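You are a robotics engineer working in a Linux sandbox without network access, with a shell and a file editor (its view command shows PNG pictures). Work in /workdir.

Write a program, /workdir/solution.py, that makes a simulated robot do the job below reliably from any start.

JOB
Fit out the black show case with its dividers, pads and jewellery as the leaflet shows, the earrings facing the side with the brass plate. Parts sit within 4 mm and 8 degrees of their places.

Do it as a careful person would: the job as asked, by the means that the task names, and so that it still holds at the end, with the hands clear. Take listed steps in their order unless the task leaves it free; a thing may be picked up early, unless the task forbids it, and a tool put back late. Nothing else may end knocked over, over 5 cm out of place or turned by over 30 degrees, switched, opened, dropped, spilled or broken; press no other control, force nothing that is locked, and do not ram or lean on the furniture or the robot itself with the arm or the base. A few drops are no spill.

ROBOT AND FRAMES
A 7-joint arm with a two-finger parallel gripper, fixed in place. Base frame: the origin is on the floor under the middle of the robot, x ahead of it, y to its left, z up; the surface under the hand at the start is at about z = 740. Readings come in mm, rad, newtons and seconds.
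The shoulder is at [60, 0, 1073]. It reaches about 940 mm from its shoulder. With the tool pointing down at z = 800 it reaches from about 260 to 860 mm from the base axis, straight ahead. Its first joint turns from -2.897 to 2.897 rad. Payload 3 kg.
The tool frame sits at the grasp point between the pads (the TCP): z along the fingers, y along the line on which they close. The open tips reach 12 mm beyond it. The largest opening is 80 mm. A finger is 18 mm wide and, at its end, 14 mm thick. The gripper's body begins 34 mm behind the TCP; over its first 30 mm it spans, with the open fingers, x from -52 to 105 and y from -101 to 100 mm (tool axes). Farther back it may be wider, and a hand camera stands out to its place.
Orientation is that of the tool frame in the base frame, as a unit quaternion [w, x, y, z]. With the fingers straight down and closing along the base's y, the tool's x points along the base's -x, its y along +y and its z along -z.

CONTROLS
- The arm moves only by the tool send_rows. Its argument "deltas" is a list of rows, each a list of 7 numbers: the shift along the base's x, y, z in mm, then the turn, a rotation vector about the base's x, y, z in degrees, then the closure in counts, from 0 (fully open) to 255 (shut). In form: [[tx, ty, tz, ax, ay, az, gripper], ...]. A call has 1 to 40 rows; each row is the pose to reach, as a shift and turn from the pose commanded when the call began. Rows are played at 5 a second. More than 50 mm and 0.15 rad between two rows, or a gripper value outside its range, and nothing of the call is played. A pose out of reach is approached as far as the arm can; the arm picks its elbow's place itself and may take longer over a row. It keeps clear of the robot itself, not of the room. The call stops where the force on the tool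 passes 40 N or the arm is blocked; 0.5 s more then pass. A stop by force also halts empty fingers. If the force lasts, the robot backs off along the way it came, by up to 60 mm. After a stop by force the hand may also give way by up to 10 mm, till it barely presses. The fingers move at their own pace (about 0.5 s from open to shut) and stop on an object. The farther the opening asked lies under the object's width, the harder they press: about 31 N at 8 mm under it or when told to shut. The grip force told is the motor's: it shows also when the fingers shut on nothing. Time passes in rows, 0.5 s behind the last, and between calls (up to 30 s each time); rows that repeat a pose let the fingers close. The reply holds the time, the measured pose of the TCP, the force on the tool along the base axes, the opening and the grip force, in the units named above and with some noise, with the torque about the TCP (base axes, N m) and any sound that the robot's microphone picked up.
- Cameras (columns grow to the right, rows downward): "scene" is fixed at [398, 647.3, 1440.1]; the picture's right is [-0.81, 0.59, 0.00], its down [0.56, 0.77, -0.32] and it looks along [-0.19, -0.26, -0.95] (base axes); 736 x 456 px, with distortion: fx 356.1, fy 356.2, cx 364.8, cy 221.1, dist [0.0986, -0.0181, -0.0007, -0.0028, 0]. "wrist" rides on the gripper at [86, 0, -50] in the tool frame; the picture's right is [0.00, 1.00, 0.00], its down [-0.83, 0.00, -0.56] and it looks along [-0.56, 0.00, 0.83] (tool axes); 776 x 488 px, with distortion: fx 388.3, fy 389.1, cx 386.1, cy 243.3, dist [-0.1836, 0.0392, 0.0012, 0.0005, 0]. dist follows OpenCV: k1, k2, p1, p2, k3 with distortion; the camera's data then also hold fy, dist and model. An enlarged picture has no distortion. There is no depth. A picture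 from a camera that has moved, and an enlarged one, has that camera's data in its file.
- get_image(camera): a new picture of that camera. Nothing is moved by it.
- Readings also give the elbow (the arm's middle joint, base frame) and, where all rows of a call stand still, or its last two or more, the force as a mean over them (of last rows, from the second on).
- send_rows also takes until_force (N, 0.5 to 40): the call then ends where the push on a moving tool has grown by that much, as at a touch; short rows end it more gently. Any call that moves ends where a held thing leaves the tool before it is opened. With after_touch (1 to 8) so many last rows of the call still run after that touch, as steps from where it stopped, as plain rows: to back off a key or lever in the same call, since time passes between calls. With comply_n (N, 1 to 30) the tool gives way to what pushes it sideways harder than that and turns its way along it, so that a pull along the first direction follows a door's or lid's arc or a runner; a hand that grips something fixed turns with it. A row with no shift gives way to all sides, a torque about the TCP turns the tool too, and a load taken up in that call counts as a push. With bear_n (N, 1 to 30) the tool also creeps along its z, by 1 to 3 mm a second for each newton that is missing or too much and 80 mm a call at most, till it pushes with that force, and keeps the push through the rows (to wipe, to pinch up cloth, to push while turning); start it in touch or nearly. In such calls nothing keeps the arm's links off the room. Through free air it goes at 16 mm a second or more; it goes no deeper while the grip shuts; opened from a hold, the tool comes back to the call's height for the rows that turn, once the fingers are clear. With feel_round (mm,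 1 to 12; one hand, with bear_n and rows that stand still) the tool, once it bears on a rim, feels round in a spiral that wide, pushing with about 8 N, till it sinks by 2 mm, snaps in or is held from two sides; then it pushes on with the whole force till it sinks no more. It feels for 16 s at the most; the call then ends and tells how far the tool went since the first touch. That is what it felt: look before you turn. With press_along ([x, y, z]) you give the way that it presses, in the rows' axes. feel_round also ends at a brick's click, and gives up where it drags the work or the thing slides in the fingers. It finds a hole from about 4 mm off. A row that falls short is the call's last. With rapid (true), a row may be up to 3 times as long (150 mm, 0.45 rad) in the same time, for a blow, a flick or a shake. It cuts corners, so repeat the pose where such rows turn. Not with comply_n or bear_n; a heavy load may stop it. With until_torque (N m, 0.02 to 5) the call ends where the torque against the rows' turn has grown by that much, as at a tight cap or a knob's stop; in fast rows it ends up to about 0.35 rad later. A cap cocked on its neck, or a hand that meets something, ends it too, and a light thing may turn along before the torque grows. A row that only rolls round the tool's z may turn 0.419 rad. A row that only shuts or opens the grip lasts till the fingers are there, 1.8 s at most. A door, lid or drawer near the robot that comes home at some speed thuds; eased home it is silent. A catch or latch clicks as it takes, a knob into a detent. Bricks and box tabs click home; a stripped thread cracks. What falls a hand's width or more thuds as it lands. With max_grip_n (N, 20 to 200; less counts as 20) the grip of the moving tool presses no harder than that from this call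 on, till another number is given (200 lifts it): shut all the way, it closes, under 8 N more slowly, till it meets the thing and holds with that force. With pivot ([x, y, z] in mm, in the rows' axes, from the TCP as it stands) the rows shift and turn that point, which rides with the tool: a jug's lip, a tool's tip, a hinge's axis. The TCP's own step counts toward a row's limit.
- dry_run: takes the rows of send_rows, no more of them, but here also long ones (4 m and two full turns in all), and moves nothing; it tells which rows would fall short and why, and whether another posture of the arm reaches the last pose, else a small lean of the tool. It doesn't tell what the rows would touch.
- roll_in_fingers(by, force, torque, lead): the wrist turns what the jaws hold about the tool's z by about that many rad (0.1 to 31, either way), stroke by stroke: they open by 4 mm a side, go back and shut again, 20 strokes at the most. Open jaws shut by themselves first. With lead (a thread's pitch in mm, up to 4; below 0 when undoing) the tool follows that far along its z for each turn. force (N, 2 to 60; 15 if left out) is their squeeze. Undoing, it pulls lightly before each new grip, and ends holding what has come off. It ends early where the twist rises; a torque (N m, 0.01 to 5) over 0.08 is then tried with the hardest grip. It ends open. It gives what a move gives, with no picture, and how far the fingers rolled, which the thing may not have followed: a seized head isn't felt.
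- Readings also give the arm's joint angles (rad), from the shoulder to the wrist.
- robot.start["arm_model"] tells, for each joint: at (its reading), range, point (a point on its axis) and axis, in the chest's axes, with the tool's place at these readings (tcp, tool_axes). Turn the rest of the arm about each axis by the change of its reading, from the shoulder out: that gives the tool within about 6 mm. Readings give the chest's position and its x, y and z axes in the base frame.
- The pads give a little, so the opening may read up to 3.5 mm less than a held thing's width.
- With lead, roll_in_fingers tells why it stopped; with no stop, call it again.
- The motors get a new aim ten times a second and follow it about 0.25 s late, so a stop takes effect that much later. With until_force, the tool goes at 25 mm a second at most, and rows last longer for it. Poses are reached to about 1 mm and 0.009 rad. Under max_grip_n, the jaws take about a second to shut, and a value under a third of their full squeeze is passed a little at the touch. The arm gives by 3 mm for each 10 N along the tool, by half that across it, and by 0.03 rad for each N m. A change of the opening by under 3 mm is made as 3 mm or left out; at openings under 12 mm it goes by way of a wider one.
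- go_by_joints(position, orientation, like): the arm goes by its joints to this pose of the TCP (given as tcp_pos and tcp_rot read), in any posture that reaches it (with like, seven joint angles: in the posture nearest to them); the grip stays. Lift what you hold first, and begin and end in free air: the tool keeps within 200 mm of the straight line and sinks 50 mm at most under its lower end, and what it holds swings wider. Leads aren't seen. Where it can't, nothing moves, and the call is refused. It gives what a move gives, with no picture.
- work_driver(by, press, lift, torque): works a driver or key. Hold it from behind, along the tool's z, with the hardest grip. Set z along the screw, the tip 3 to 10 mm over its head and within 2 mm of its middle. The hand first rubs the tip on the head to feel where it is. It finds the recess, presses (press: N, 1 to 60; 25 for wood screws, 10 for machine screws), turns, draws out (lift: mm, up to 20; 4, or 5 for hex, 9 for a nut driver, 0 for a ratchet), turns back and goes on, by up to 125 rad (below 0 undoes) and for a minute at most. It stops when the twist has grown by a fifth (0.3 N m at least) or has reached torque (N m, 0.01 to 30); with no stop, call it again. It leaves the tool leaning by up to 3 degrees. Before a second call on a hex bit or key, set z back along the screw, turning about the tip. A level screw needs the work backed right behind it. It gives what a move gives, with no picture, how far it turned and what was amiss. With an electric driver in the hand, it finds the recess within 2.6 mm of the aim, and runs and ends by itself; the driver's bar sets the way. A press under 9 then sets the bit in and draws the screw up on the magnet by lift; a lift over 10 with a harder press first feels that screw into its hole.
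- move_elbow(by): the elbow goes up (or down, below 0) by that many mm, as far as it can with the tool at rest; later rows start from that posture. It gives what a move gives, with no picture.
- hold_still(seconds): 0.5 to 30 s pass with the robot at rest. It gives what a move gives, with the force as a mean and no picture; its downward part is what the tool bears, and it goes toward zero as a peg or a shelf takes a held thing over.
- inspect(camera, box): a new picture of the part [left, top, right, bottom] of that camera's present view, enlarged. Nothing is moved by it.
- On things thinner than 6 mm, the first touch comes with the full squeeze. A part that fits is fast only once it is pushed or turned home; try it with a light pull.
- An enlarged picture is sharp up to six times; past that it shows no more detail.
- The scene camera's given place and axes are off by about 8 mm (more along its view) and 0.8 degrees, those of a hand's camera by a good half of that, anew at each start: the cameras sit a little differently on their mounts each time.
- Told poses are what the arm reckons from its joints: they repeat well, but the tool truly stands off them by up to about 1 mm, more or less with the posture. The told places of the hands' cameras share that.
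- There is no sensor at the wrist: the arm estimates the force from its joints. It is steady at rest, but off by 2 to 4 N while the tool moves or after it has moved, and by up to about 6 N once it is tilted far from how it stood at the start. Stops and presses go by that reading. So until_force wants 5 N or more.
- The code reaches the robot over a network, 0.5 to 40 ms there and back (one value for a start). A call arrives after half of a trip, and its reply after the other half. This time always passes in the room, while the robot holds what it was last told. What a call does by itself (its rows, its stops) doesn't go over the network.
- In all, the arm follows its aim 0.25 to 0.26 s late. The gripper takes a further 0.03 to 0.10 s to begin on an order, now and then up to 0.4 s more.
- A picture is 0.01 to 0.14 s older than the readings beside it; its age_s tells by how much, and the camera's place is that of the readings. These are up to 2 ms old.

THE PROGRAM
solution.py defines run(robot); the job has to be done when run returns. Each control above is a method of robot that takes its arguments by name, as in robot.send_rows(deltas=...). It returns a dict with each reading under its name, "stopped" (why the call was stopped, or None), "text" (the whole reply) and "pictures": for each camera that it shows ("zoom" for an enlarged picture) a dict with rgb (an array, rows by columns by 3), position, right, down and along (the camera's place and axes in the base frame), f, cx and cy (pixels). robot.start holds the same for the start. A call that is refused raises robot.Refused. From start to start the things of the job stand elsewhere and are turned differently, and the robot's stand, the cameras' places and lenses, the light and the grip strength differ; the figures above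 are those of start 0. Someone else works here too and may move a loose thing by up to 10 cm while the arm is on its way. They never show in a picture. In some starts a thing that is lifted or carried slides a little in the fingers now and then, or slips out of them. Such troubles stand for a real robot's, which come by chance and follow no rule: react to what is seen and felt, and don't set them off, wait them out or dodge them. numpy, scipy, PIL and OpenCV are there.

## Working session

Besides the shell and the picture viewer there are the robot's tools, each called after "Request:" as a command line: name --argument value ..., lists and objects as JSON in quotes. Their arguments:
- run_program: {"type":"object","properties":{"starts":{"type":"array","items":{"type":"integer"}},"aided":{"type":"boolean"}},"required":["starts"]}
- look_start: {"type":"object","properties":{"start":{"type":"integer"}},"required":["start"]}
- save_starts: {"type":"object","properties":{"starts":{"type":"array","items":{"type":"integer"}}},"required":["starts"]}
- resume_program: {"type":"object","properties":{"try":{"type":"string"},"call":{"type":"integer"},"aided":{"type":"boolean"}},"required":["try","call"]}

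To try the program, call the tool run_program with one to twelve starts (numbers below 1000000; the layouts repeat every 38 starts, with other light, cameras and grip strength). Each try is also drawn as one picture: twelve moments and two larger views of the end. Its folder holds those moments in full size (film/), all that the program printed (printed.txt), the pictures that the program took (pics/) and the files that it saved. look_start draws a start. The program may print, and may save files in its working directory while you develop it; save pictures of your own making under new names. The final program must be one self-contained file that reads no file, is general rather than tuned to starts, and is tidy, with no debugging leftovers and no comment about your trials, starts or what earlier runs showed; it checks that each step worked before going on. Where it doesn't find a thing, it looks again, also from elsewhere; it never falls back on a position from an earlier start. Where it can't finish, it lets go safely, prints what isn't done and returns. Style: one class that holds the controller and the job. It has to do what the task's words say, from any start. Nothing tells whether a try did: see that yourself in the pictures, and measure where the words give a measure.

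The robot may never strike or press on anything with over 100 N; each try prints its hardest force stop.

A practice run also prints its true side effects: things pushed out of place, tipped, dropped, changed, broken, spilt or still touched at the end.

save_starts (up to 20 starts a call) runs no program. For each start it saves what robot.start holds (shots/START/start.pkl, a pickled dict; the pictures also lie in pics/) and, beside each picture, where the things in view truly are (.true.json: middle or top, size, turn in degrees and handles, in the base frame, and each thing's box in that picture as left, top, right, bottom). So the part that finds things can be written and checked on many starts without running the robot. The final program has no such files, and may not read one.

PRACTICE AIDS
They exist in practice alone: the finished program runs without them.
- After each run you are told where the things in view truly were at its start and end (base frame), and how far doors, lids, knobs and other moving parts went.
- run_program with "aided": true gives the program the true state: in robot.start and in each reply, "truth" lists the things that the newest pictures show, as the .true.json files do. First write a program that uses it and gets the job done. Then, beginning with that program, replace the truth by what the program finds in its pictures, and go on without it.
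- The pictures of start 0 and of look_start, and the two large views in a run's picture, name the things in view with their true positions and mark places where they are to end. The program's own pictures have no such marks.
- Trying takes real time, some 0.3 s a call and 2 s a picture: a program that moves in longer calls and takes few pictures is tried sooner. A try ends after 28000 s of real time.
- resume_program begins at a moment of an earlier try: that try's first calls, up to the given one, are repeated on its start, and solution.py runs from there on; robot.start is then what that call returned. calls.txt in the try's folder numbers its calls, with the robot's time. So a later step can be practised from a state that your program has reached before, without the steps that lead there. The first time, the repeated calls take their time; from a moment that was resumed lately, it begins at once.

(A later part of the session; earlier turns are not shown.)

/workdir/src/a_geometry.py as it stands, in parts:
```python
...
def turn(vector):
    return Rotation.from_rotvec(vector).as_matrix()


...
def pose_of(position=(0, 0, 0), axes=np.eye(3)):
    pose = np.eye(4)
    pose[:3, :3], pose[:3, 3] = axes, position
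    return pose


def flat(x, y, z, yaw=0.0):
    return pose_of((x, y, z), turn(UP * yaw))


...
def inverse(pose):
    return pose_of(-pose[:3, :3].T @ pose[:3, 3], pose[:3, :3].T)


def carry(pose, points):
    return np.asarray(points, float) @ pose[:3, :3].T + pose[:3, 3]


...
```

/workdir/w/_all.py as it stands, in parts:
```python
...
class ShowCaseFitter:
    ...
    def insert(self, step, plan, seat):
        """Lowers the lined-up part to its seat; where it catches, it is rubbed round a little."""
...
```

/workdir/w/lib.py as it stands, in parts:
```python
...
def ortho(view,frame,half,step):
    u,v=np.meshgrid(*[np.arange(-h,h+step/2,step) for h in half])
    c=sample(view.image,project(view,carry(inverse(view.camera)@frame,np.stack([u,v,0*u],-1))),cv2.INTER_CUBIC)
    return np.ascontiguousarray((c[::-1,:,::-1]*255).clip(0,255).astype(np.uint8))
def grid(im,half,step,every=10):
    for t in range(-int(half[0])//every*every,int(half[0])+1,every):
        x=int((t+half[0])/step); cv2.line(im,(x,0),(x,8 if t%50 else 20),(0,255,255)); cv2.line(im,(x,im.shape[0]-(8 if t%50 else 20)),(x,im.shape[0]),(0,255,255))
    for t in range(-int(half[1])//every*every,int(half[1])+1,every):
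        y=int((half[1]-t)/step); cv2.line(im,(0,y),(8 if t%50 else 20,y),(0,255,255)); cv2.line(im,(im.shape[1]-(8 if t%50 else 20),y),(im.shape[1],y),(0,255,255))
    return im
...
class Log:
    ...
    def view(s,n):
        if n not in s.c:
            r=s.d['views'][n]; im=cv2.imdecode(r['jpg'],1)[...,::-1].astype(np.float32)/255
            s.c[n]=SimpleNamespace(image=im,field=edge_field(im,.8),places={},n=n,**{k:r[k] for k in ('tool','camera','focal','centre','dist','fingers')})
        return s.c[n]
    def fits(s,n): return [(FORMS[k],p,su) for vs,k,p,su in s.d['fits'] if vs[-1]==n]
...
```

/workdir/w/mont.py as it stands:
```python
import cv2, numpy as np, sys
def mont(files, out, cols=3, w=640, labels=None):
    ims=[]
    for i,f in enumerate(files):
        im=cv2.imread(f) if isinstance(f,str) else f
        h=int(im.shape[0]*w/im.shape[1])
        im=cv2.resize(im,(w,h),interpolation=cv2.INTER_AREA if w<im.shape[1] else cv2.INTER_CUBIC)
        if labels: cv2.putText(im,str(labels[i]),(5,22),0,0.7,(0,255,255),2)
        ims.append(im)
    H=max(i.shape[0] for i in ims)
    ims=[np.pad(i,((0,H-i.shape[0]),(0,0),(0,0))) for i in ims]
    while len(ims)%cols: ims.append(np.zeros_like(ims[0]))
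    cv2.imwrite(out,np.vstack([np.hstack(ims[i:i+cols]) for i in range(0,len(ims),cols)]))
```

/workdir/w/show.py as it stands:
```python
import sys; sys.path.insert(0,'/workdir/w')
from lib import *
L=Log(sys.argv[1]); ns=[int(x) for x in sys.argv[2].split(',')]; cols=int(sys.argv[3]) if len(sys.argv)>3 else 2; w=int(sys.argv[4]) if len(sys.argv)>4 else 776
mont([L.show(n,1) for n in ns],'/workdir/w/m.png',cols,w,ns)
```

Request:
run_program --starts '[77,78,83,85,88,108]' --aided true

```text
start 77: the program ran to its end; ended at 846 s after 657 calls; force stops 0; side effects: none; picture: runs/014_start77/film.png
truly, at the start (base frame, mm): black show case middle [568.0, 313.0, 764.0], turned -45.0 degrees; long divider middle [469.0, 214.0, 765.0], turned -45.0 degrees; short divider middle [444.0, 190.0, 765.0], turned -45.0 degrees; short divider middle [419.0, 165.0, 765.0], turned -45.0 degrees; cream slotted pad middle [403.0, 454.0, 758.0], turned 100.0 degrees; pink earring card middle [858.0, 86.0, 785.0], turned -45.0 degrees; cream slotted pad middle [378.0, 587.0, 758.0], turned 26.0 degrees; black earring card middle [738.0, 207.0, 785.0], turned -45.0 degrees; cream slotted pad middle [328.0, 363.0, 758.0], turned -116.0 degrees; teal earring card middle [798.0, 147.0, 785.0], turned -45.0 degrees; blue finger pad middle [248.0, 514.0, 770.0], turned -33.0 degrees; gold band ring middle [262.0, 248.0, 744.0], turned -108.0 degrees; narrow gold bangle middle [177.0, 396.0, 755.0], turned -9.0 degrees; blue finger pad middle [663.0, 125.0, 770.0], turned -45.0 degrees; silver band ring middle [586.0, 58.0, 753.0], turned 53.0 degrees; narrow silver bangle middle [637.0, -68.0, 755.0], turned -50.0 degrees
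truly, at the end (base frame, mm): black show case middle [566.0, 314.0, 764.0], turned -45.0 degrees; long divider middle [566.0, 313.0, 766.0], turned -45.0 degrees; short divider middle [538.0, 342.0, 766.0], turned -135.0 degrees; short divider middle [420.0, 167.0, 765.0], turned -45.0 degrees; cream slotted pad middle [403.0, 455.0, 758.0], turned 100.0 degrees; pink earring card middle [858.0, 86.0, 785.0], turned -45.0 degrees; cream slotted pad middle [378.0, 588.0, 758.0], turned 26.0 degrees; black earring card middle [738.0, 207.0, 785.0], turned -45.0 degrees; cream slotted pad middle [328.0, 364.0, 758.0], turned -116.0 degrees; teal earring card middle [798.0, 147.0, 785.0], turned -45.0 degrees; blue finger pad middle [248.0, 514.0, 770.0], turned -33.0 degrees; gold band ring middle [262.0, 248.0, 744.0], turned -108.0 degrees; narrow gold bangle middle [177.0, 397.0, 755.0], turned -9.0 degrees; blue finger pad middle [663.0, 126.0, 770.0], turned -45.0 degrees; silver band ring middle [586.0, 58.0, 753.0], turned 53.0 degrees; narrow silver bangle middle [637.0, -68.0, 755.0], turned -50.0 degrees
EXC RuntimeError('not seated')
seated 1 real 1392

start 78: the program ran to its end; ended at 160 s after 113 calls; force stops 0; side effects: none; picture: runs/014_start78/film.png
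truly, at the start (base frame, mm): black show case middle [558.0, 7.0, 764.0], turned -90.0 degrees; long divider middle [418.0, 8.0, 765.0], turned -90.0 degrees; short divider middle [383.0, 8.0, 765.0], turned -90.0 degrees; short divider middle [348.0, 8.0, 765.0], turned -90.0 degrees; cream slotted pad middle [615.0, 204.0, 758.0], turned 149.0 degrees; pink earring card middle [602.0, -358.0, 785.0], turned -90.0 degrees; cream slotted pad middle [605.0, 317.0, 758.0], turned -90.0 degrees; black earring card middle [603.0, -188.0, 785.0], turned -90.0 degrees; cream slotted pad middle [483.0, 219.0, 758.0], turned -91.0 degrees; teal earring card middle [602.0, -273.0, 785.0], turned -90.0 degrees; blue finger pad middle [480.0, 393.0, 770.0], turned 177.0 degrees; gold band ring middle [372.0, 199.0, 753.0], turned -101.0 degrees; narrow gold bangle middle [335.0, 302.0, 755.0], turned 78.0 degrees; blue finger pad middle [468.0, -172.0, 770.0], turned 2.0 degrees; silver band ring middle [534.0, -249.0, 753.0], turned -104.0 degrees; narrow silver bangle middle [395.0, -322.0, 755.0], turned 38.0 degrees
truly, at the end (base frame, mm): black show case middle [558.0, 7.0, 764.0], turned -90.0 degrees; long divider middle [558.0, 7.0, 766.0], turned -90.0 degrees; short divider middle [385.0, 8.0, 765.0], turned -91.0 degrees; short divider middle [558.0, 47.0, 766.0], turned 180.0 degrees; cream slotted pad middle [615.0, 204.0, 758.0], turned 149.0 degrees; cream slotted pad middle [605.0, 317.0, 758.0], turned -90.0 degrees; black earring card middle [602.0, -188.0, 785.0], turned -90.0 degrees; cream slotted pad middle [483.0, 219.0, 758.0], turned -91.0 degrees; teal earring card middle [602.0, -273.0, 785.0], turned -90.0 degrees; blue finger pad middle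 [480.0, 393.0, 770.0], turned 177.0 degrees; gold band ring middle [372.0, 199.0, 753.0], turned -101.0 degrees; narrow gold bangle middle [335.0, 302.0, 755.0], turned 78.0 degrees; blue finger pad middle [468.0, -172.0, 770.0], turned 2.0 degrees; silver band ring middle [534.0, -249.0, 753.0], turned -104.0 degrees; narrow silver bangle middle [395.0, -322.0, 755.0], turned 38.0 degrees; divider holder middle [385.0, 8.0, 755.0], turned -91.0 degrees
EXC RuntimeError('not seated')
seated 1 real 217

start 83: the program ran to its end; ended at 163 s after 120 calls; force stops 0; side effects: none; picture: runs/014_start83/film.png
truly, at the start (base frame, mm): black show case middle [552.0, 385.0, 764.0], turned -47.0 degrees; long divider middle [449.0, 290.0, 765.0], turned -47.0 degrees; short divider middle [424.0, 266.0, 765.0], turned -47.0 degrees; short divider middle [398.0, 242.0, 765.0], turned -47.0 degrees; cream slotted pad middle [450.0, 562.0, 758.0], turned -47.0 degrees; pink earring card middle [833.0, 148.0, 785.0], turned -47.0 degrees; cream slotted pad middle [424.0, 675.0, 758.0], turned 143.0 degrees; black earring card middle [718.0, 273.0, 785.0], turned -47.0 degrees; cream slotted pad middle [344.0, 484.0, 758.0], turned 145.0 degrees; teal earring card middle [776.0, 210.0, 785.0], turned -47.0 degrees; blue finger pad middle [258.0, 644.0, 770.0], turned -172.0 degrees; gold band ring middle [211.0, 563.0, 753.0], turned 133.0 degrees; narrow gold bangle middle [209.0, 394.0, 753.0], turned 149.0 degrees; blue finger pad middle [640.0, 194.0, 770.0], turned -47.0 degrees; silver band ring middle [678.0, 4.0, 753.0], turned -78.0 degrees; narrow silver bangle middle [572.0, 26.0, 755.0], turned -23.0 degrees
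truly, at the end (base frame, mm): black show case middle [552.0, 385.0, 764.0], turned -47.0 degrees; long divider middle [552.0, 385.0, 766.0], turned -47.0 degrees; short divider middle [425.0, 267.0, 765.0], turned -47.0 degrees; short divider middle [525.0, 414.0, 766.0], turned -137.0 degrees; cream slotted pad middle [450.0, 562.0, 758.0], turned -47.0 degrees; pink earring card middle [833.0, 147.0, 785.0], turned -47.0 degrees; cream slotted pad middle [424.0, 675.0, 758.0], turned 143.0 degrees; black earring card middle [718.0, 272.0, 785.0], turned -47.0 degrees; cream slotted pad middle [344.0, 484.0, 758.0], turned 145.0 degrees; teal earring card middle [775.0, 210.0, 785.0], turned -47.0 degrees; blue finger pad middle [258.0, 644.0, 770.0], turned -172.0 degrees; gold band ring middle [211.0, 563.0, 753.0], turned 133.0 degrees; narrow gold bangle middle [209.0, 394.0, 753.0], turned 149.0 degrees; blue finger pad middle [640.0, 194.0, 770.0], turned -47.0 degrees; silver band ring middle [678.0, 4.0, 753.0], turned -78.0 degrees; narrow silver bangle middle [572.0, 26.0, 755.0], turned -23.0 degrees
EXC RuntimeError('not seated')
seated 1 real 222

start 85: the program ran to its end; ended at 158 s after 112 calls; force stops 0; side effects: none; picture: runs/014_start85/film.png
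truly, at the start (base frame, mm): black show case middle [578.0, 285.0, 764.0], turned -45.0 degrees; long divider middle [478.0, 186.0, 765.0], turned -45.0 degrees; short divider middle [453.0, 161.0, 765.0], turned -45.0 degrees; short divider middle [429.0, 137.0, 765.0], turned -45.0 degrees; cream slotted pad middle [493.0, 468.0, 758.0], turned -132.0 degrees; pink earring card middle [867.0, 58.0, 785.0], turned -45.0 degrees; cream slotted pad middle [435.0, 560.0, 758.0], turned 33.0 degrees; black earring card middle [748.0, 178.0, 785.0], turned -45.0 degrees; cream slotted pad middle [391.0, 381.0, 758.0], turned -45.0 degrees; teal earring card middle [807.0, 118.0, 785.0], turned -45.0 degrees; blue finger pad middle [271.0, 558.0, 770.0], turned 124.0 degrees; gold band ring middle [176.0, 380.0, 753.0], turned 175.0 degrees; narrow gold bangle middle [299.0, 335.0, 755.0], turned -102.0 degrees; blue finger pad middle [699.0, 105.0, 770.0], turned 59.0 degrees; silver band ring middle [344.0, 247.0, 753.0], turned 98.0 degrees; narrow silver bangle middle [670.0, -112.0, 755.0], turned -77.0 degrees
truly, at the end (base frame, mm): black show case middle [578.0, 285.0, 764.0], turned -45.0 degrees; long divider middle [578.0, 284.0, 766.0], turned -45.0 degrees; short divider middle [454.0, 162.0, 765.0], turned -46.0 degrees; short divider middle [549.0, 313.0, 766.0], turned -135.0 degrees; cream slotted pad middle [493.0, 468.0, 758.0], turned -132.0 degrees; pink earring card middle [867.0, 57.0, 785.0], turned -45.0 degrees; cream slotted pad middle [435.0, 560.0, 758.0], turned 33.0 degrees; black earring card middle [747.0, 178.0, 785.0], turned -45.0 degrees; cream slotted pad middle [391.0, 381.0, 758.0], turned -45.0 degrees; teal earring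 card middle [807.0, 118.0, 785.0], turned -45.0 degrees; blue finger pad middle [271.0, 558.0, 770.0], turned 124.0 degrees; gold band ring middle [176.0, 380.0, 753.0], turned 175.0 degrees; narrow gold bangle middle [299.0, 335.0, 755.0], turned -102.0 degrees; blue finger pad middle [699.0, 105.0, 770.0], turned 59.0 degrees; silver band ring middle [344.0, 247.0, 753.0], turned 98.0 degrees; narrow silver bangle middle [670.0, -112.0, 755.0], turned -77.0 degrees
EXC RuntimeError('not seated')
seated 1 real 205

start 88: the program ran to its end; ended at 156 s after 111 calls; force stops 0; side effects: none; picture: runs/014_start88/film.png
truly, at the start (base frame, mm): black show case middle [515.0, 341.0, 764.0], turned -48.0 degrees; long divider middle [411.0, 247.0, 765.0], turned -48.0 degrees; short divider middle [385.0, 224.0, 765.0], turned -48.0 degrees; short divider middle [359.0, 200.0, 765.0], turned -48.0 degrees; cream slotted pad middle [415.0, 520.0, 758.0], turned -48.0 degrees; pink earring card middle [793.0, 100.0, 785.0], turned -48.0 degrees; cream slotted pad middle [340.0, 624.0, 758.0], turned 5.0 degrees; black earring card middle [680.0, 226.0, 785.0], turned -48.0 degrees; cream slotted pad middle [313.0, 472.0, 758.0], turned -88.0 degrees; teal earring card middle [737.0, 163.0, 785.0], turned -48.0 degrees; blue finger pad middle [172.0, 565.0, 770.0], turned 80.0 degrees; gold band ring middle [259.0, 304.0, 753.0], turned -47.0 degrees; narrow gold bangle middle [126.0, 449.0, 755.0], turned -102.0 degrees; blue finger pad middle [601.0, 149.0, 770.0], turned -48.0 degrees; silver band ring middle [458.0, 141.0, 753.0], turned 163.0 degrees; narrow silver bangle middle [584.0, -37.0, 755.0], turned -141.0 degrees
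truly, at the end (base frame, mm): black show case middle [515.0, 341.0, 764.0], turned -48.0 degrees; long divider middle [515.0, 341.0, 766.0], turned -48.0 degrees; short divider middle [385.0, 224.0, 765.0], turned -48.0 degrees; short divider middle [488.0, 370.0, 766.0], turned -138.0 degrees; cream slotted pad middle [415.0, 520.0, 758.0], turned -48.0 degrees; cream slotted pad middle [340.0, 624.0, 758.0], turned 5.0 degrees; black earring card middle [680.0, 226.0, 785.0], turned -48.0 degrees; cream slotted pad middle [313.0, 472.0, 758.0], turned -88.0 degrees; teal earring card middle [736.0, 163.0, 785.0], turned -48.0 degrees; blue finger pad middle [172.0, 565.0, 770.0], turned 80.0 degrees; gold band ring middle [259.0, 304.0, 753.0], turned -47.0 degrees; narrow gold bangle middle [126.0, 449.0, 755.0], turned -102.0 degrees; blue finger pad middle [601.0, 149.0, 770.0], turned -48.0 degrees; silver band ring middle [458.0, 141.0, 753.0], turned 163.0 degrees; narrow silver bangle middle [584.0, -37.0, 755.0], turned -141.0 degrees; divider holder middle [385.0, 224.0, 755.0], turned -48.0 degrees
EXC RuntimeError('not seated')
seated 1 real 214

start 108: the program ran to its end; ended at 159 s after 113 calls; force stops 0; side effects: none; picture: runs/014_start108/film.png
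truly, at the start (base frame, mm): black show case middle [656.0, 364.0, 764.0], turned -45.0 degrees; long divider middle [556.0, 265.0, 765.0], turned -45.0 degrees; short divider middle [531.0, 240.0, 765.0], turned -45.0 degrees; short divider middle [507.0, 216.0, 765.0], turned -45.0 degrees; cream slotted pad middle [547.0, 537.0, 758.0], turned -45.0 degrees; pink earring card middle [945.0, 136.0, 785.0], turned -45.0 degrees; cream slotted pad middle [499.0, 648.0, 758.0], turned 148.0 degrees; black earring card middle [826.0, 257.0, 785.0], turned -45.0 degrees; cream slotted pad middle [273.0, 451.0, 758.0], turned -129.0 degrees; teal earring card middle [885.0, 197.0, 785.0], turned -45.0 degrees; blue finger pad middle [391.0, 538.0, 770.0], turned -45.0 degrees; narrow gold bangle middle [392.0, 293.0, 755.0], turned -172.0 degrees; blue finger pad middle [750.0, 176.0, 770.0], turned -45.0 degrees; silver band ring middle [580.0, 121.0, 753.0], turned -123.0 degrees; narrow silver bangle middle [610.0, 55.0, 752.0], turned 141.0 degrees; red drum pad middle [881.0, 77.0, 768.0], turned -158.0 degrees
truly, at the end (base frame, mm): black show case middle [655.0, 363.0, 764.0], turned -45.0 degrees; long divider middle [655.0, 363.0, 766.0], turned -45.0 degrees; short divider middle [532.0, 240.0, 765.0], turned -45.0 degrees; short divider middle [627.0, 392.0, 766.0], turned -135.0 degrees; cream slotted pad middle [547.0, 537.0, 758.0], turned -45.0 degrees; pink earring card middle [945.0, 136.0, 785.0], turned -45.0 degrees; cream slotted pad middle [499.0, 648.0, 758.0], turned 148.0 degrees; black earring card middle [825.0, 257.0, 785.0], turned -45.0 degrees; cream slotted pad middle [273.0, 451.0, 758.0], turned -129.0 degrees; teal earring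 card middle [885.0, 197.0, 785.0], turned -45.0 degrees; blue finger pad middle [391.0, 538.0, 770.0], turned -45.0 degrees; gold band ring middle [360.0, 621.0, 753.0], turned 89.0 degrees; narrow gold bangle middle [392.0, 293.0, 755.0], turned -172.0 degrees; blue finger pad middle [750.0, 176.0, 770.0], turned -45.0 degrees; silver band ring middle [580.0, 121.0, 753.0], turned -123.0 degrees; narrow silver bangle middle [610.0, 55.0, 752.0], turned 141.0 degrees
EXC RuntimeError('not seated')
seated 1 real 210
```

```bash
cd /workdir && cut -c1-220 runs/014_start78/dev.txt | head -50; grep -h -A1 "seat \|insert " runs/014_start{83,85,88,108}/dev.txt | grep "seat \|insert " | cut -c1-200; echo; cut -c1-200 runs/014_start77/dev.txt | head -40; wc -l runs/014_start77/dev.txt
```

```text
   measure_case -> [[view1,view2,view3,view4],[view5,view6,view7]] case:0.96 case:0.86 case:0.95 case:0.75 case:0.84 case:0.95  v7
prepare True []
== step 0 long/pale wood call 32 t 38 real 103
   examine pale wood long -> view8 long:0.99  v8
   plan pale wood long long/pale wood -> plan(c0.6 lean 0/0 yaw 90/90 open 16)   v8
   take pale wood long plan(c0.6 lean 0/0 yaw 90/90 open 16) -> True long:0.95 open 3.3 v9
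   refit_held view10 1.5 -> True long:0.83 P(52.0 -0.7 -20.1 y-0.23 t0.6) v10
      miss [ -0.41   0.32 -33.06  -0.41   0.68 -34.96]
   refit_held view11 1.5 -> True long:0.99 P(52.0 -0.7 -20.1 y-0.22 t0.6) v11
      miss [-0.14 -0.45 -0.49 -0.14 -0.1  -0.05]
   refit_held view12 1.5 -> True long:0.99 P(52.1 -0.6 -20.5 y-0.17 t0.6) v12
      miss [-0.01  0.46  0.48  0.   -0.22  0.5 ]
   refit_held view13 1.5 -> True long:0.99 P(52.1 -0.6 -20.8 y-0.17 t0.5) v13
      miss [-0.07 -0.1   0.15 -0.06 -0.64  0.6 ]
   refit_held view14 1.5 -> True long:0.98 P(52.2 -0.6 -21.0 y-0.18 t0.5) v14
      miss [-0.56  0.1  -0.09 -0.56  0.14  0.77]
   refit_held view15 1.5 -> True long:0.99 P(52.2 -0.7 -21.2 y-0.19 t0.5) v15
      miss [ 0.47 -0.21  0.11  0.48 -0.22 -0.46]
   refit_held view16 1.5 -> True long:0.98 P(52.2 -0.7 -21.3 y-0.19 t0.4) v16
      miss [-0.08  0.37  0.47 -0.07  0.21  0.71]
   line_up long/pale wood P(0.0 0.0 0.0 y180.00 t0.0) -> P(558.5 7.8 755.5 y-90.20 t0.0) long:0.98 case:0.80 long:0.99 case:0.79 long:0.98 case:0.89  v16
      insert 0 -0.417 [-0.9 -0.7  0.9]
      seat [ 0.    0.1  -0.22] 1.14 0.99
   check_seat pale wood long long/pale wood -> True case:0.96 long:0.99  v17
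== step 1 short/pale wood call 72 t 112 real 170
   examine pale wood short -> view18 shor:0.99  v18
   plan pale wood short short/pale wood -> plan(c0.6 lean 0/0 yaw 90/-0 open 16)   v18
   take pale wood short plan(c0.6 lean 0/0 yaw 90/-0 open 16) -> True shor:0.90 open 3.3 v19
   refit_held view20 1.5 -> True shor:0.96 P(15.7 -0.5 -19.9 y-0.12 t0.5) v20
      miss [ -0.34  -0.43 -33.76  -0.36   0.33 -34.74]
   refit_held view21 1.5 -> True shor:0.99 P(15.6 -0.5 -19.5 y-0.15 t0.6) v21
      miss [-0.42  0.08  0.   -0.41 -0.37 -0.7 ]
   refit_held view22 1.5 -> True shor:0.99 P(15.6 -0.5 -19.4 y-0.15 t0.7) v22
      miss [-0.13 -0.08 -0.28 -0.13  0.19  0.29]
   line_up short/pale wood P(0.0 0.0 0.0 y0.00 t0.0) -> P(556.9 47.5 756.0 y-0.24 t0.1) shor:0.96 case:0.79 shor:0.99 case:0.71 shor:0.99 case:0.71  v22
   ! call 94 stopped: stopped in row 8: the force on the tool changed by as much as was asked; the commanded pose now lies on the row's line, as far along as the tool got F [-0.6, -0.8, 0.5] 
      insert 0 21.5 [-0.6 -0.8  0.5]
      insert 0 -0.103 [-1.7  0.3  3.3]
   view_of [556.9   47.49 766.52] 240 -> None   v22
   check_seat pale wood short short/pale wood -> False   v22
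Traceback (most recent call last):
  File "solution.py", line 1495, in run
    try: main(s,RESUME[1] if RESUME else None)
         ~~~~^^^^^^^^^^^^^^^^^^^^^^^^^^^^^^^^^
  File "solution.py", line 1504, in main
    try: s.do_job(first or 0)
         ~~~~~~~~^^^^^^^^^^^^
  File "solution.py", line 1416, in do_job
    if not self.fit_part(step):
           ~~~~~~~~~~~~~^^^^^^

   measure_case -> [[view1,view2,view3,view4],[view5,view6,view7]] case:0.88 case:0.94 case:0.95 case:0.85 case:0.78 case:0.93  v7
prepare True []
== step 0 long/pale wood call 32 t 39 real 100
   examine pale wood long -> view8 long:0.98  v8
   plan pale wood long long/pale wood -> plan(c0.8 lean 0/0 yaw 135/135 open 16)   v8
   take pale wood long plan(c0.8 lean 0/0 yaw 135/135 open 16) -> True long:0.93 open 3.4 v9
   refit_held view10 1.5 -> True long:0.74 P(52.1 -0.2 -22.8 y-0.11 t0.3) v10
      miss [ -0.6    0.06 -31.07  -0.6   -0.26 -31.1 ]
   refit_held view11 1.5 -> True long:0.80 P(52.2 -0.2 -23.5 y-0.11 t0.4) v11
      miss [ 0.51 -0.05  0.43  0.52 -0.29  1.15]
   refit_held view12 1.5 -> True long:0.82 P(52.3 -0.1 -23.7 y-0.11 t0.6) v12
      miss [-0.51  0.13 -0.4  -0.51 -0.04  0.45]
   refit_held view13 1.5 -> True long:0.83 P(52.3 -0.1 -23.8 y-0.11 t0.7) v13
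      miss [-0.62  0.2   0.51 -0.61  0.29 -0.77]
   refit_held view14 1.5 -> True long:0.82 P(52.2 -0.0 -23.8 y-0.10 t0.8) v14
      miss [ 0.68 -0.43 -0.48  0.69 -0.38  0.71]
   refit_held view15 1.5 -> True long:0.82 P(52.3 -0.0 -23.9 y-0.09 t0.8) v15
      miss [-0.44  0.53 -0.   -0.44  0.53 -0.72]
   refit_held view16 1.5 -> True long:0.83 P(52.3 -0.0 -23.9 y-0.10 t0.8) v16
      miss [-0.11 -0.24  0.22 -0.1  -0.3  -0.44]
   line_up long/pale wood P(0.0 0.0 0.0 y180.00 t0.0) -> P(568.4 312.8 754.8 y-45.27 t0.1) long:0.82 case:0.92 long:0.82 case:0.92 long:0.83 case:0.92  v16
      insert 0 -2 [1.1 0.6 0.8]
      seat [ 0.    0.15 -0.22] 2.45 0.996
   check_seat pale wood long long/pale wood -> True case:0.94 long:1.00  v17
== step 1 short/pale wood call 72 t 112 real 166
   examine pale wood short -> view18 shor:0.98  v18
   plan pale wood short short/pale wood -> plan(c0.9 lean 0/0 yaw 135/45 open 16)   v18
   take pale wood short plan(c0.9 lean 0/0 yaw 135/45 open 16) -> True shor:0.90 open 3.4 v19
   refit_held view20 1.5 -> True shor:0.63 P(15.9 0.1 -21.8 y-0.11 t0.6) v20
      miss [ -1.03   0.05 -32.2   -1.02  -0.41 -32.59]
   refit_held view21 1.5 -> True shor:0.69 P(16.0 0.1 -22.3 y-0.09 t0.6) v21
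      miss [-0.63  0.37  0.27 -0.61 -0.49  0.47]
   refit_held view22 1.5 -> True shor:0.73 P(15.4 0.1 -23.6 y-0.22 t1.4) v22
      miss [ 0.36 -0.1  -0.23  0.38  0.81  3.31]
   refit_held view23 1.5 -> True shor:0.76 P(16.3 -0.1 -23.7 y-0.17 t0.7) v23
      miss [-0.68  0.73  0.92 -0.66  0.45 -1.31]
   refit_held view24 1.5 -> True shor:0.73 P(15.3 -0.1 -25.0 y-0.38 t2.0) v24
      miss [ 0.53 -1.08 -0.51  0.56 -0.52  3.06]
   refit_held view25 1.5 -> True shor:0.77 P(16.5 -0.2 -24.8 y-0.23 t0.9) v25
      miss [-0.86  1.22  1.35 -0.82  0.47 -1.5 ]
457 runs/014_start77/dev.txt
```

```bash
cd /workdir && sed -n 41,110p runs/014_start77/dev.txt | grep -v "miss" | cut -c1-150; grep -c line_up runs/014_start77/dev.txt; grep "take\|insert" runs/014_start77/dev.txt | cut -c1-150 | head -30; OMP_NUM_THREADS=1 python w/show.py 014_start77 19,20,24,26 2 776
```

```text
   refit_held view26 1.5 -> True shor:0.77 P(16.6 -0.3 -25.1 y-0.22 t0.8) v26
   line_up short/pale wood P(0.0 0.0 0.0 y0.00 t0.0) -> P(539.0 340.2 755.0 y44.75 t0.1) shor:0.73 case:0.72 shor:0.77 case:0.71 shor:0.77 case:0.71  
   ! call 107 stopped: stopped in row 13: the force on the tool changed by as much as was asked; the commanded pose now lies on the row's line, as far
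      insert 0 10.7 [-2.1 -1.4  4.7]
   ! call 108 stopped: stopped in row 3: the force on the tool changed by as much as was asked; the commanded pose now lies on the row's line, as far 
      insert 0 10.7 [ 0.4 -0.4  2.1]
   ! call 110 stopped: stopped in row 3: the force on the tool changed by as much as was asked; the commanded pose now lies on the row's line, as far 
      insert 1 10.5 [0.8 0.8 0.7]
   ! call 112 stopped: stopped in row 3: the force on the tool changed by as much as was asked; the commanded pose now lies on the row's line, as far 
      insert 1.7 10.4 [0.9 0.6 1.4]
   refit_held view27 1.5 -> True shor:0.63 P(14.9 -0.1 -25.5 y-0.01 t7.8) v27
   refit_held view28 1.5 -> True shor:0.76 P(14.1 -0.4 -26.7 y-0.22 t9.5) v28
   refit_held view29 1.5 -> True shor:0.77 P(14.2 -0.6 -27.5 y-0.25 t9.7) v29
   refit_held view30 1.5 -> True shor:0.81 P(14.2 -0.6 -27.7 y-0.26 t9.8) v30
   line_up short/pale wood P(0.0 0.0 0.0 y0.00 t0.0) -> P(538.8 340.1 755.1 y44.68 t0.1) shor:0.76 case:0.71 shor:0.77 case:0.71 shor:0.81 case:0.71  
   ! call 126 stopped: stopped in row 9: the force on the tool changed by as much as was asked; the commanded pose now lies on the row's line, as far 
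      insert 0 19.4 [1.3 0.1 0.7]
   ! call 127 stopped: stopped in row 3: the force on the tool changed by as much as was asked; the commanded pose now lies on the row's line, as far 
      insert 0 19.3 [1.7 0.4 0.3]
   ! call 129 stopped: stopped in row 6: the force on the tool changed by as much as was asked; the commanded pose now lies on the row's line, as far 
      insert 1 9.79 [-0.1  0.2  0.5]
   ! call 131 stopped: stopped in row 3: the force on the tool changed by as much as was asked; the commanded pose now lies on the row's line, as far 
      insert 1.7 9.83 [ 0.3 -0.9  3.2]
   refit_held view31 1.5 -> True shor:0.63 P(11.5 -0.2 -27.1 y-0.16 t17.9) v31
   refit_held view32 1.5 -> True shor:0.68 P(10.6 -0.6 -27.9 y-0.46 t19.2) v32
   refit_held view33 1.5 -> True shor:0.74 P(10.4 -0.9 -28.8 y-0.65 t19.7) v33
   refit_held view34 1.5 -> True shor:0.79 P(10.2 -1.3 -30.0 y-0.94 t20.3) v34
   refit_held view35 1.5 -> True shor:0.82 P(10.1 -1.5 -30.4 y-1.05 t20.6) v35
   refit_held view36 1.5 -> True shor:0.82 P(10.0 -1.7 -30.9 y-1.16 t20.9) v36
   refit_held view37 1.5 -> True shor:0.79 P(10.0 -1.8 -31.0 y-1.26 t20.9) v37
   line_up short/pale wood P(0.0 0.0 0.0 y0.00 t0.0) -> P(538.2 339.8 755.1 y44.63 t0.1) shor:0.82 case:0.76 shor:0.82 case:0.76 shor:0.79 case:0.75  
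   ! call 155 stopped: stopped in row 8: the force on the tool changed by as much as was asked; the commanded pose now lies on the row's line, as far 
      insert 0 21.1 [-0.1  1.5 -0.1]
   ! call 156 stopped: stopped in row 5: the force on the tool changed by as much as was asked; the commanded pose now lies on the row's line, as far 
      insert 0 17.8 [ 0.9 -2.   0.5]
   ! call 158 stopped: stopped in row 4: the force on the tool changed by as much as was asked; the commanded pose now lies on the row's line, as far 
      insert 1 16.5 [ 0.1 -0.9  1.3]
   ! call 160 stopped: stopped in row 4: the force on the tool changed by as much as was asked; the commanded pose now lies on the row's line, as far 
      insert 1.7 15.3 [ 2.5 -2.1  1. ]
   refit_held view38 1.5 -> True shor:0.76 P(8.0 -1.8 -29.9 y-1.37 t26.0) v38
   refit_held view39 1.5 -> True shor:0.77 P(8.1 -1.9 -29.6 y-1.36 t25.9) v39
   refit_held view40 1.5 -> True shor:0.78 P(8.0 -1.9 -29.5 y-1.34 t25.9) v40
   refit_held view41 1.5 -> True shor:0.80 P(8.0 -1.8 -29.5 y-1.31 t25.9) v41
   refit_held view42 1.5 -> True shor:0.79 P(8.1 -1.8 -29.4 y-1.29 t25.8) v42
   refit_held view43 1.5 -> True shor:0.79 P(8.2 -1.8 -29.4 y-1.27 t25.7) v43
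   refit_held view44 1.5 -> True shor:0.81 P(8.0 -1.7 -30.2 y-1.27 t26.5) v44
   line_up short/pale wood P(0.0 0.0 0.0 y0.00 t0.0) -> P(540.0 341.3 755.0 y44.51 t0.0) shor:0.79 case:0.52 shor:0.79 case:0.52 shor:0.81 case:0.52  
   ! call 184 stopped: stopped in row 11: the force on the tool changed by as much as was asked; the commanded pose now lies on the row's line, as far
      insert 0 14.8 [-0.5  0.6  1.4]
   ! call 185 stopped: stopped in row 4: the force on the tool changed by as much as was asked; the commanded pose now lies on the row's line, as far 
      insert 0 14.4 [1.5 0.7 1.9]
20
   take pale wood long plan(c0.8 lean 0/0 yaw 135/135 open 16) -> True long:0.93 open 3.4 v9
      insert 0 -2 [1.1 0.6 0.8]
   take pale wood short plan(c0.9 lean 0/0 yaw 135/45 open 16) -> True shor:0.90 open 3.4 v19
      insert 0 10.7 [-2.1 -1.4  4.7]
      insert 0 10.7 [ 0.4 -0.4  2.1]
      insert 1 10.5 [0.8 0.8 0.7]
      insert 1.7 10.4 [0.9 0.6 1.4]
      insert 0 19.4 [1.3 0.1 0.7]
      insert 0 19.3 [1.7 0.4 0.3]
      insert 1 9.79 [-0.1  0.2  0.5]
      insert 1.7 9.83 [ 0.3 -0.9  3.2]
      insert 0 21.1 [-0.1  1.5 -0.1]
      insert 0 17.8 [ 0.9 -2.   0.5]
      insert 1 16.5 [ 0.1 -0.9  1.3]
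      insert 1.7 15.3 [ 2.5 -2.1  1. ]
      insert 0 14.8 [-0.5  0.6  1.4]
      insert 0 14.4 [1.5 0.7 1.9]
      insert 1 13.5 [-0.6 -1.   2.5]
      insert 1.7 13.6 [-0.7 -0.5  1.6]
   take pale wood short plan(c0.5 lean 0/0 yaw 135/45 open 16) -> True shor:0.92 open 3.4 v48
      insert 0 17.5 [ 0.  -0.8  1.6]
      insert 0 17.3 [ 0.4 -0.2  1.6]
      insert 1 16.9 [ 0.  -0.9  1.2]
      insert 1.7 16.8 [0.4 0.2 3.4]
      insert 0 21.4 [ 0.4 -2.6  3.7]
      insert 0 21.4 [ 0.5 -0.1  1.9]
      insert 1 20.9 [-1.  -1.9  2.2]
      insert 1.7 20.2 [-0.9 -0.9  2.7]
      insert 0 20.8 [ 0.9 -0.9  0.4]
      insert 0 20.7 [ 0.9 -0.7  1.9]
```

View /workdir/w/m.png

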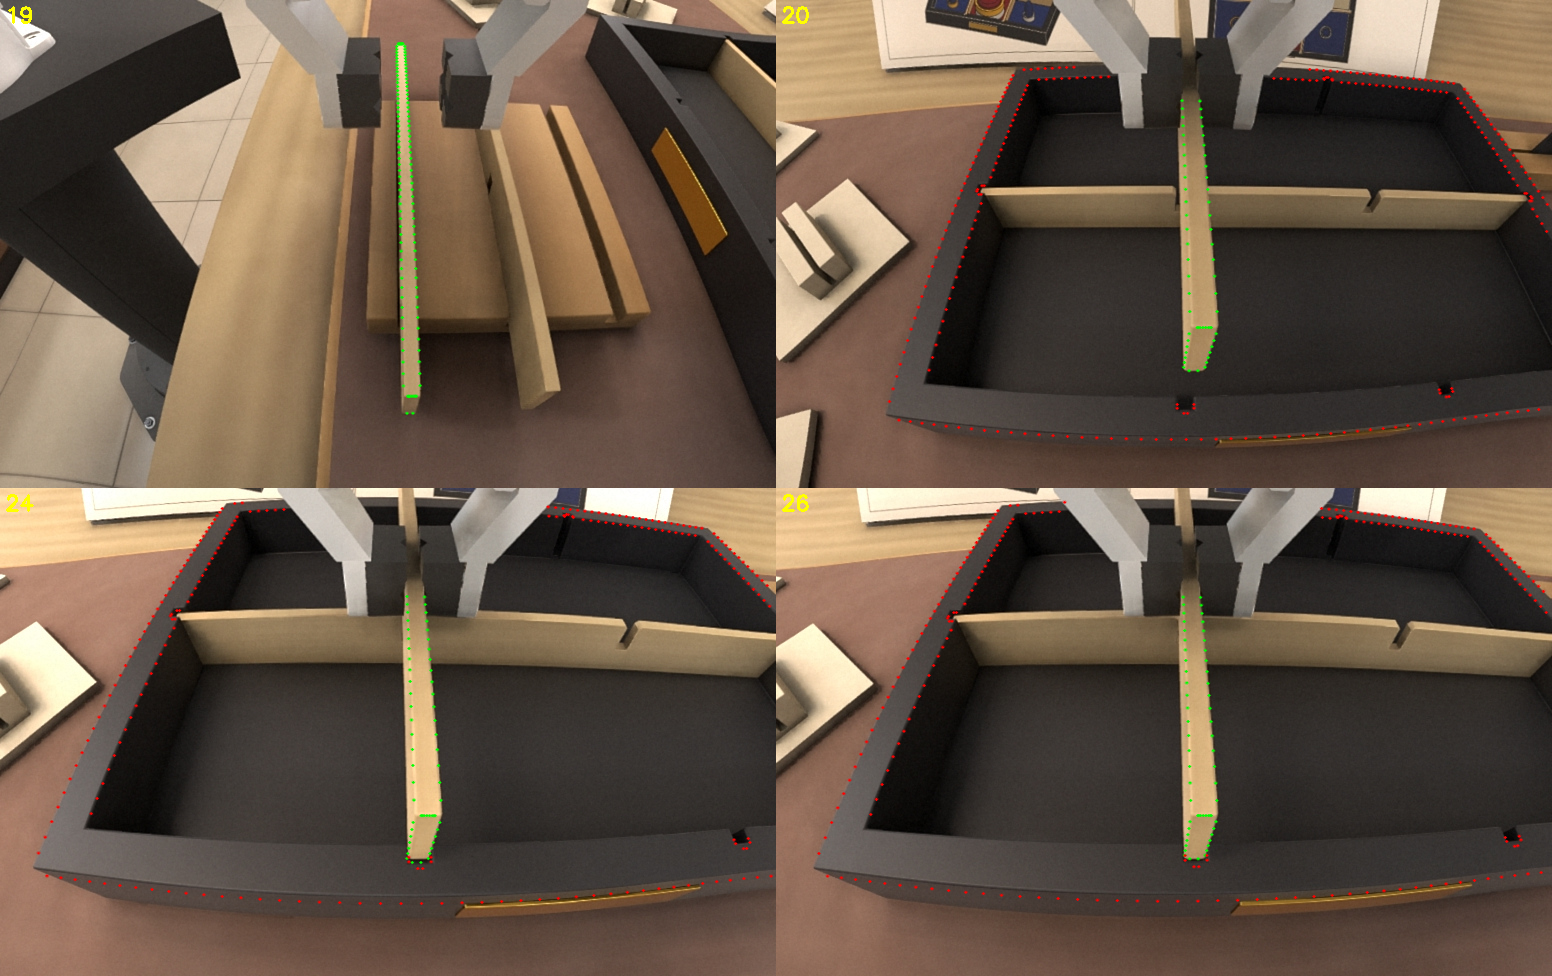

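```bash
cd /workdir && cat > w/t15.py <<'E'
import sys; sys.path.insert(0,'/workdir/w')
from lib import *
ims=[]
for run,n,kind,xs in (('014_start78',17,'long',(-40,40)),('014_start77',17,'long',(-40,40)),('014_start78',18,'short',(0,75)),('014_start78',8,'long',(-40,115))):
    L=Log(run); v=L.view(n); p=[f[1] for f in L.fits(n) if f[0].kind==kind][-1]
    if carry(inverse(p),v.camera[:3,3])[1]>0: p=p@flat(0,0,0,np.pi)
    for x in xs:
        fr=p@pose_of((x,-2,11),turn([np.pi/2,0,0]))
        im=ortho(v,fr,(10,15),.06); ims.append(grid(im,(10,15),.06,1))
mont(ims,'w/m.png',4,334,range(8))
E
OMP_NUM_THREADS=1 python w/t15.py
```

```text
(no output)
```

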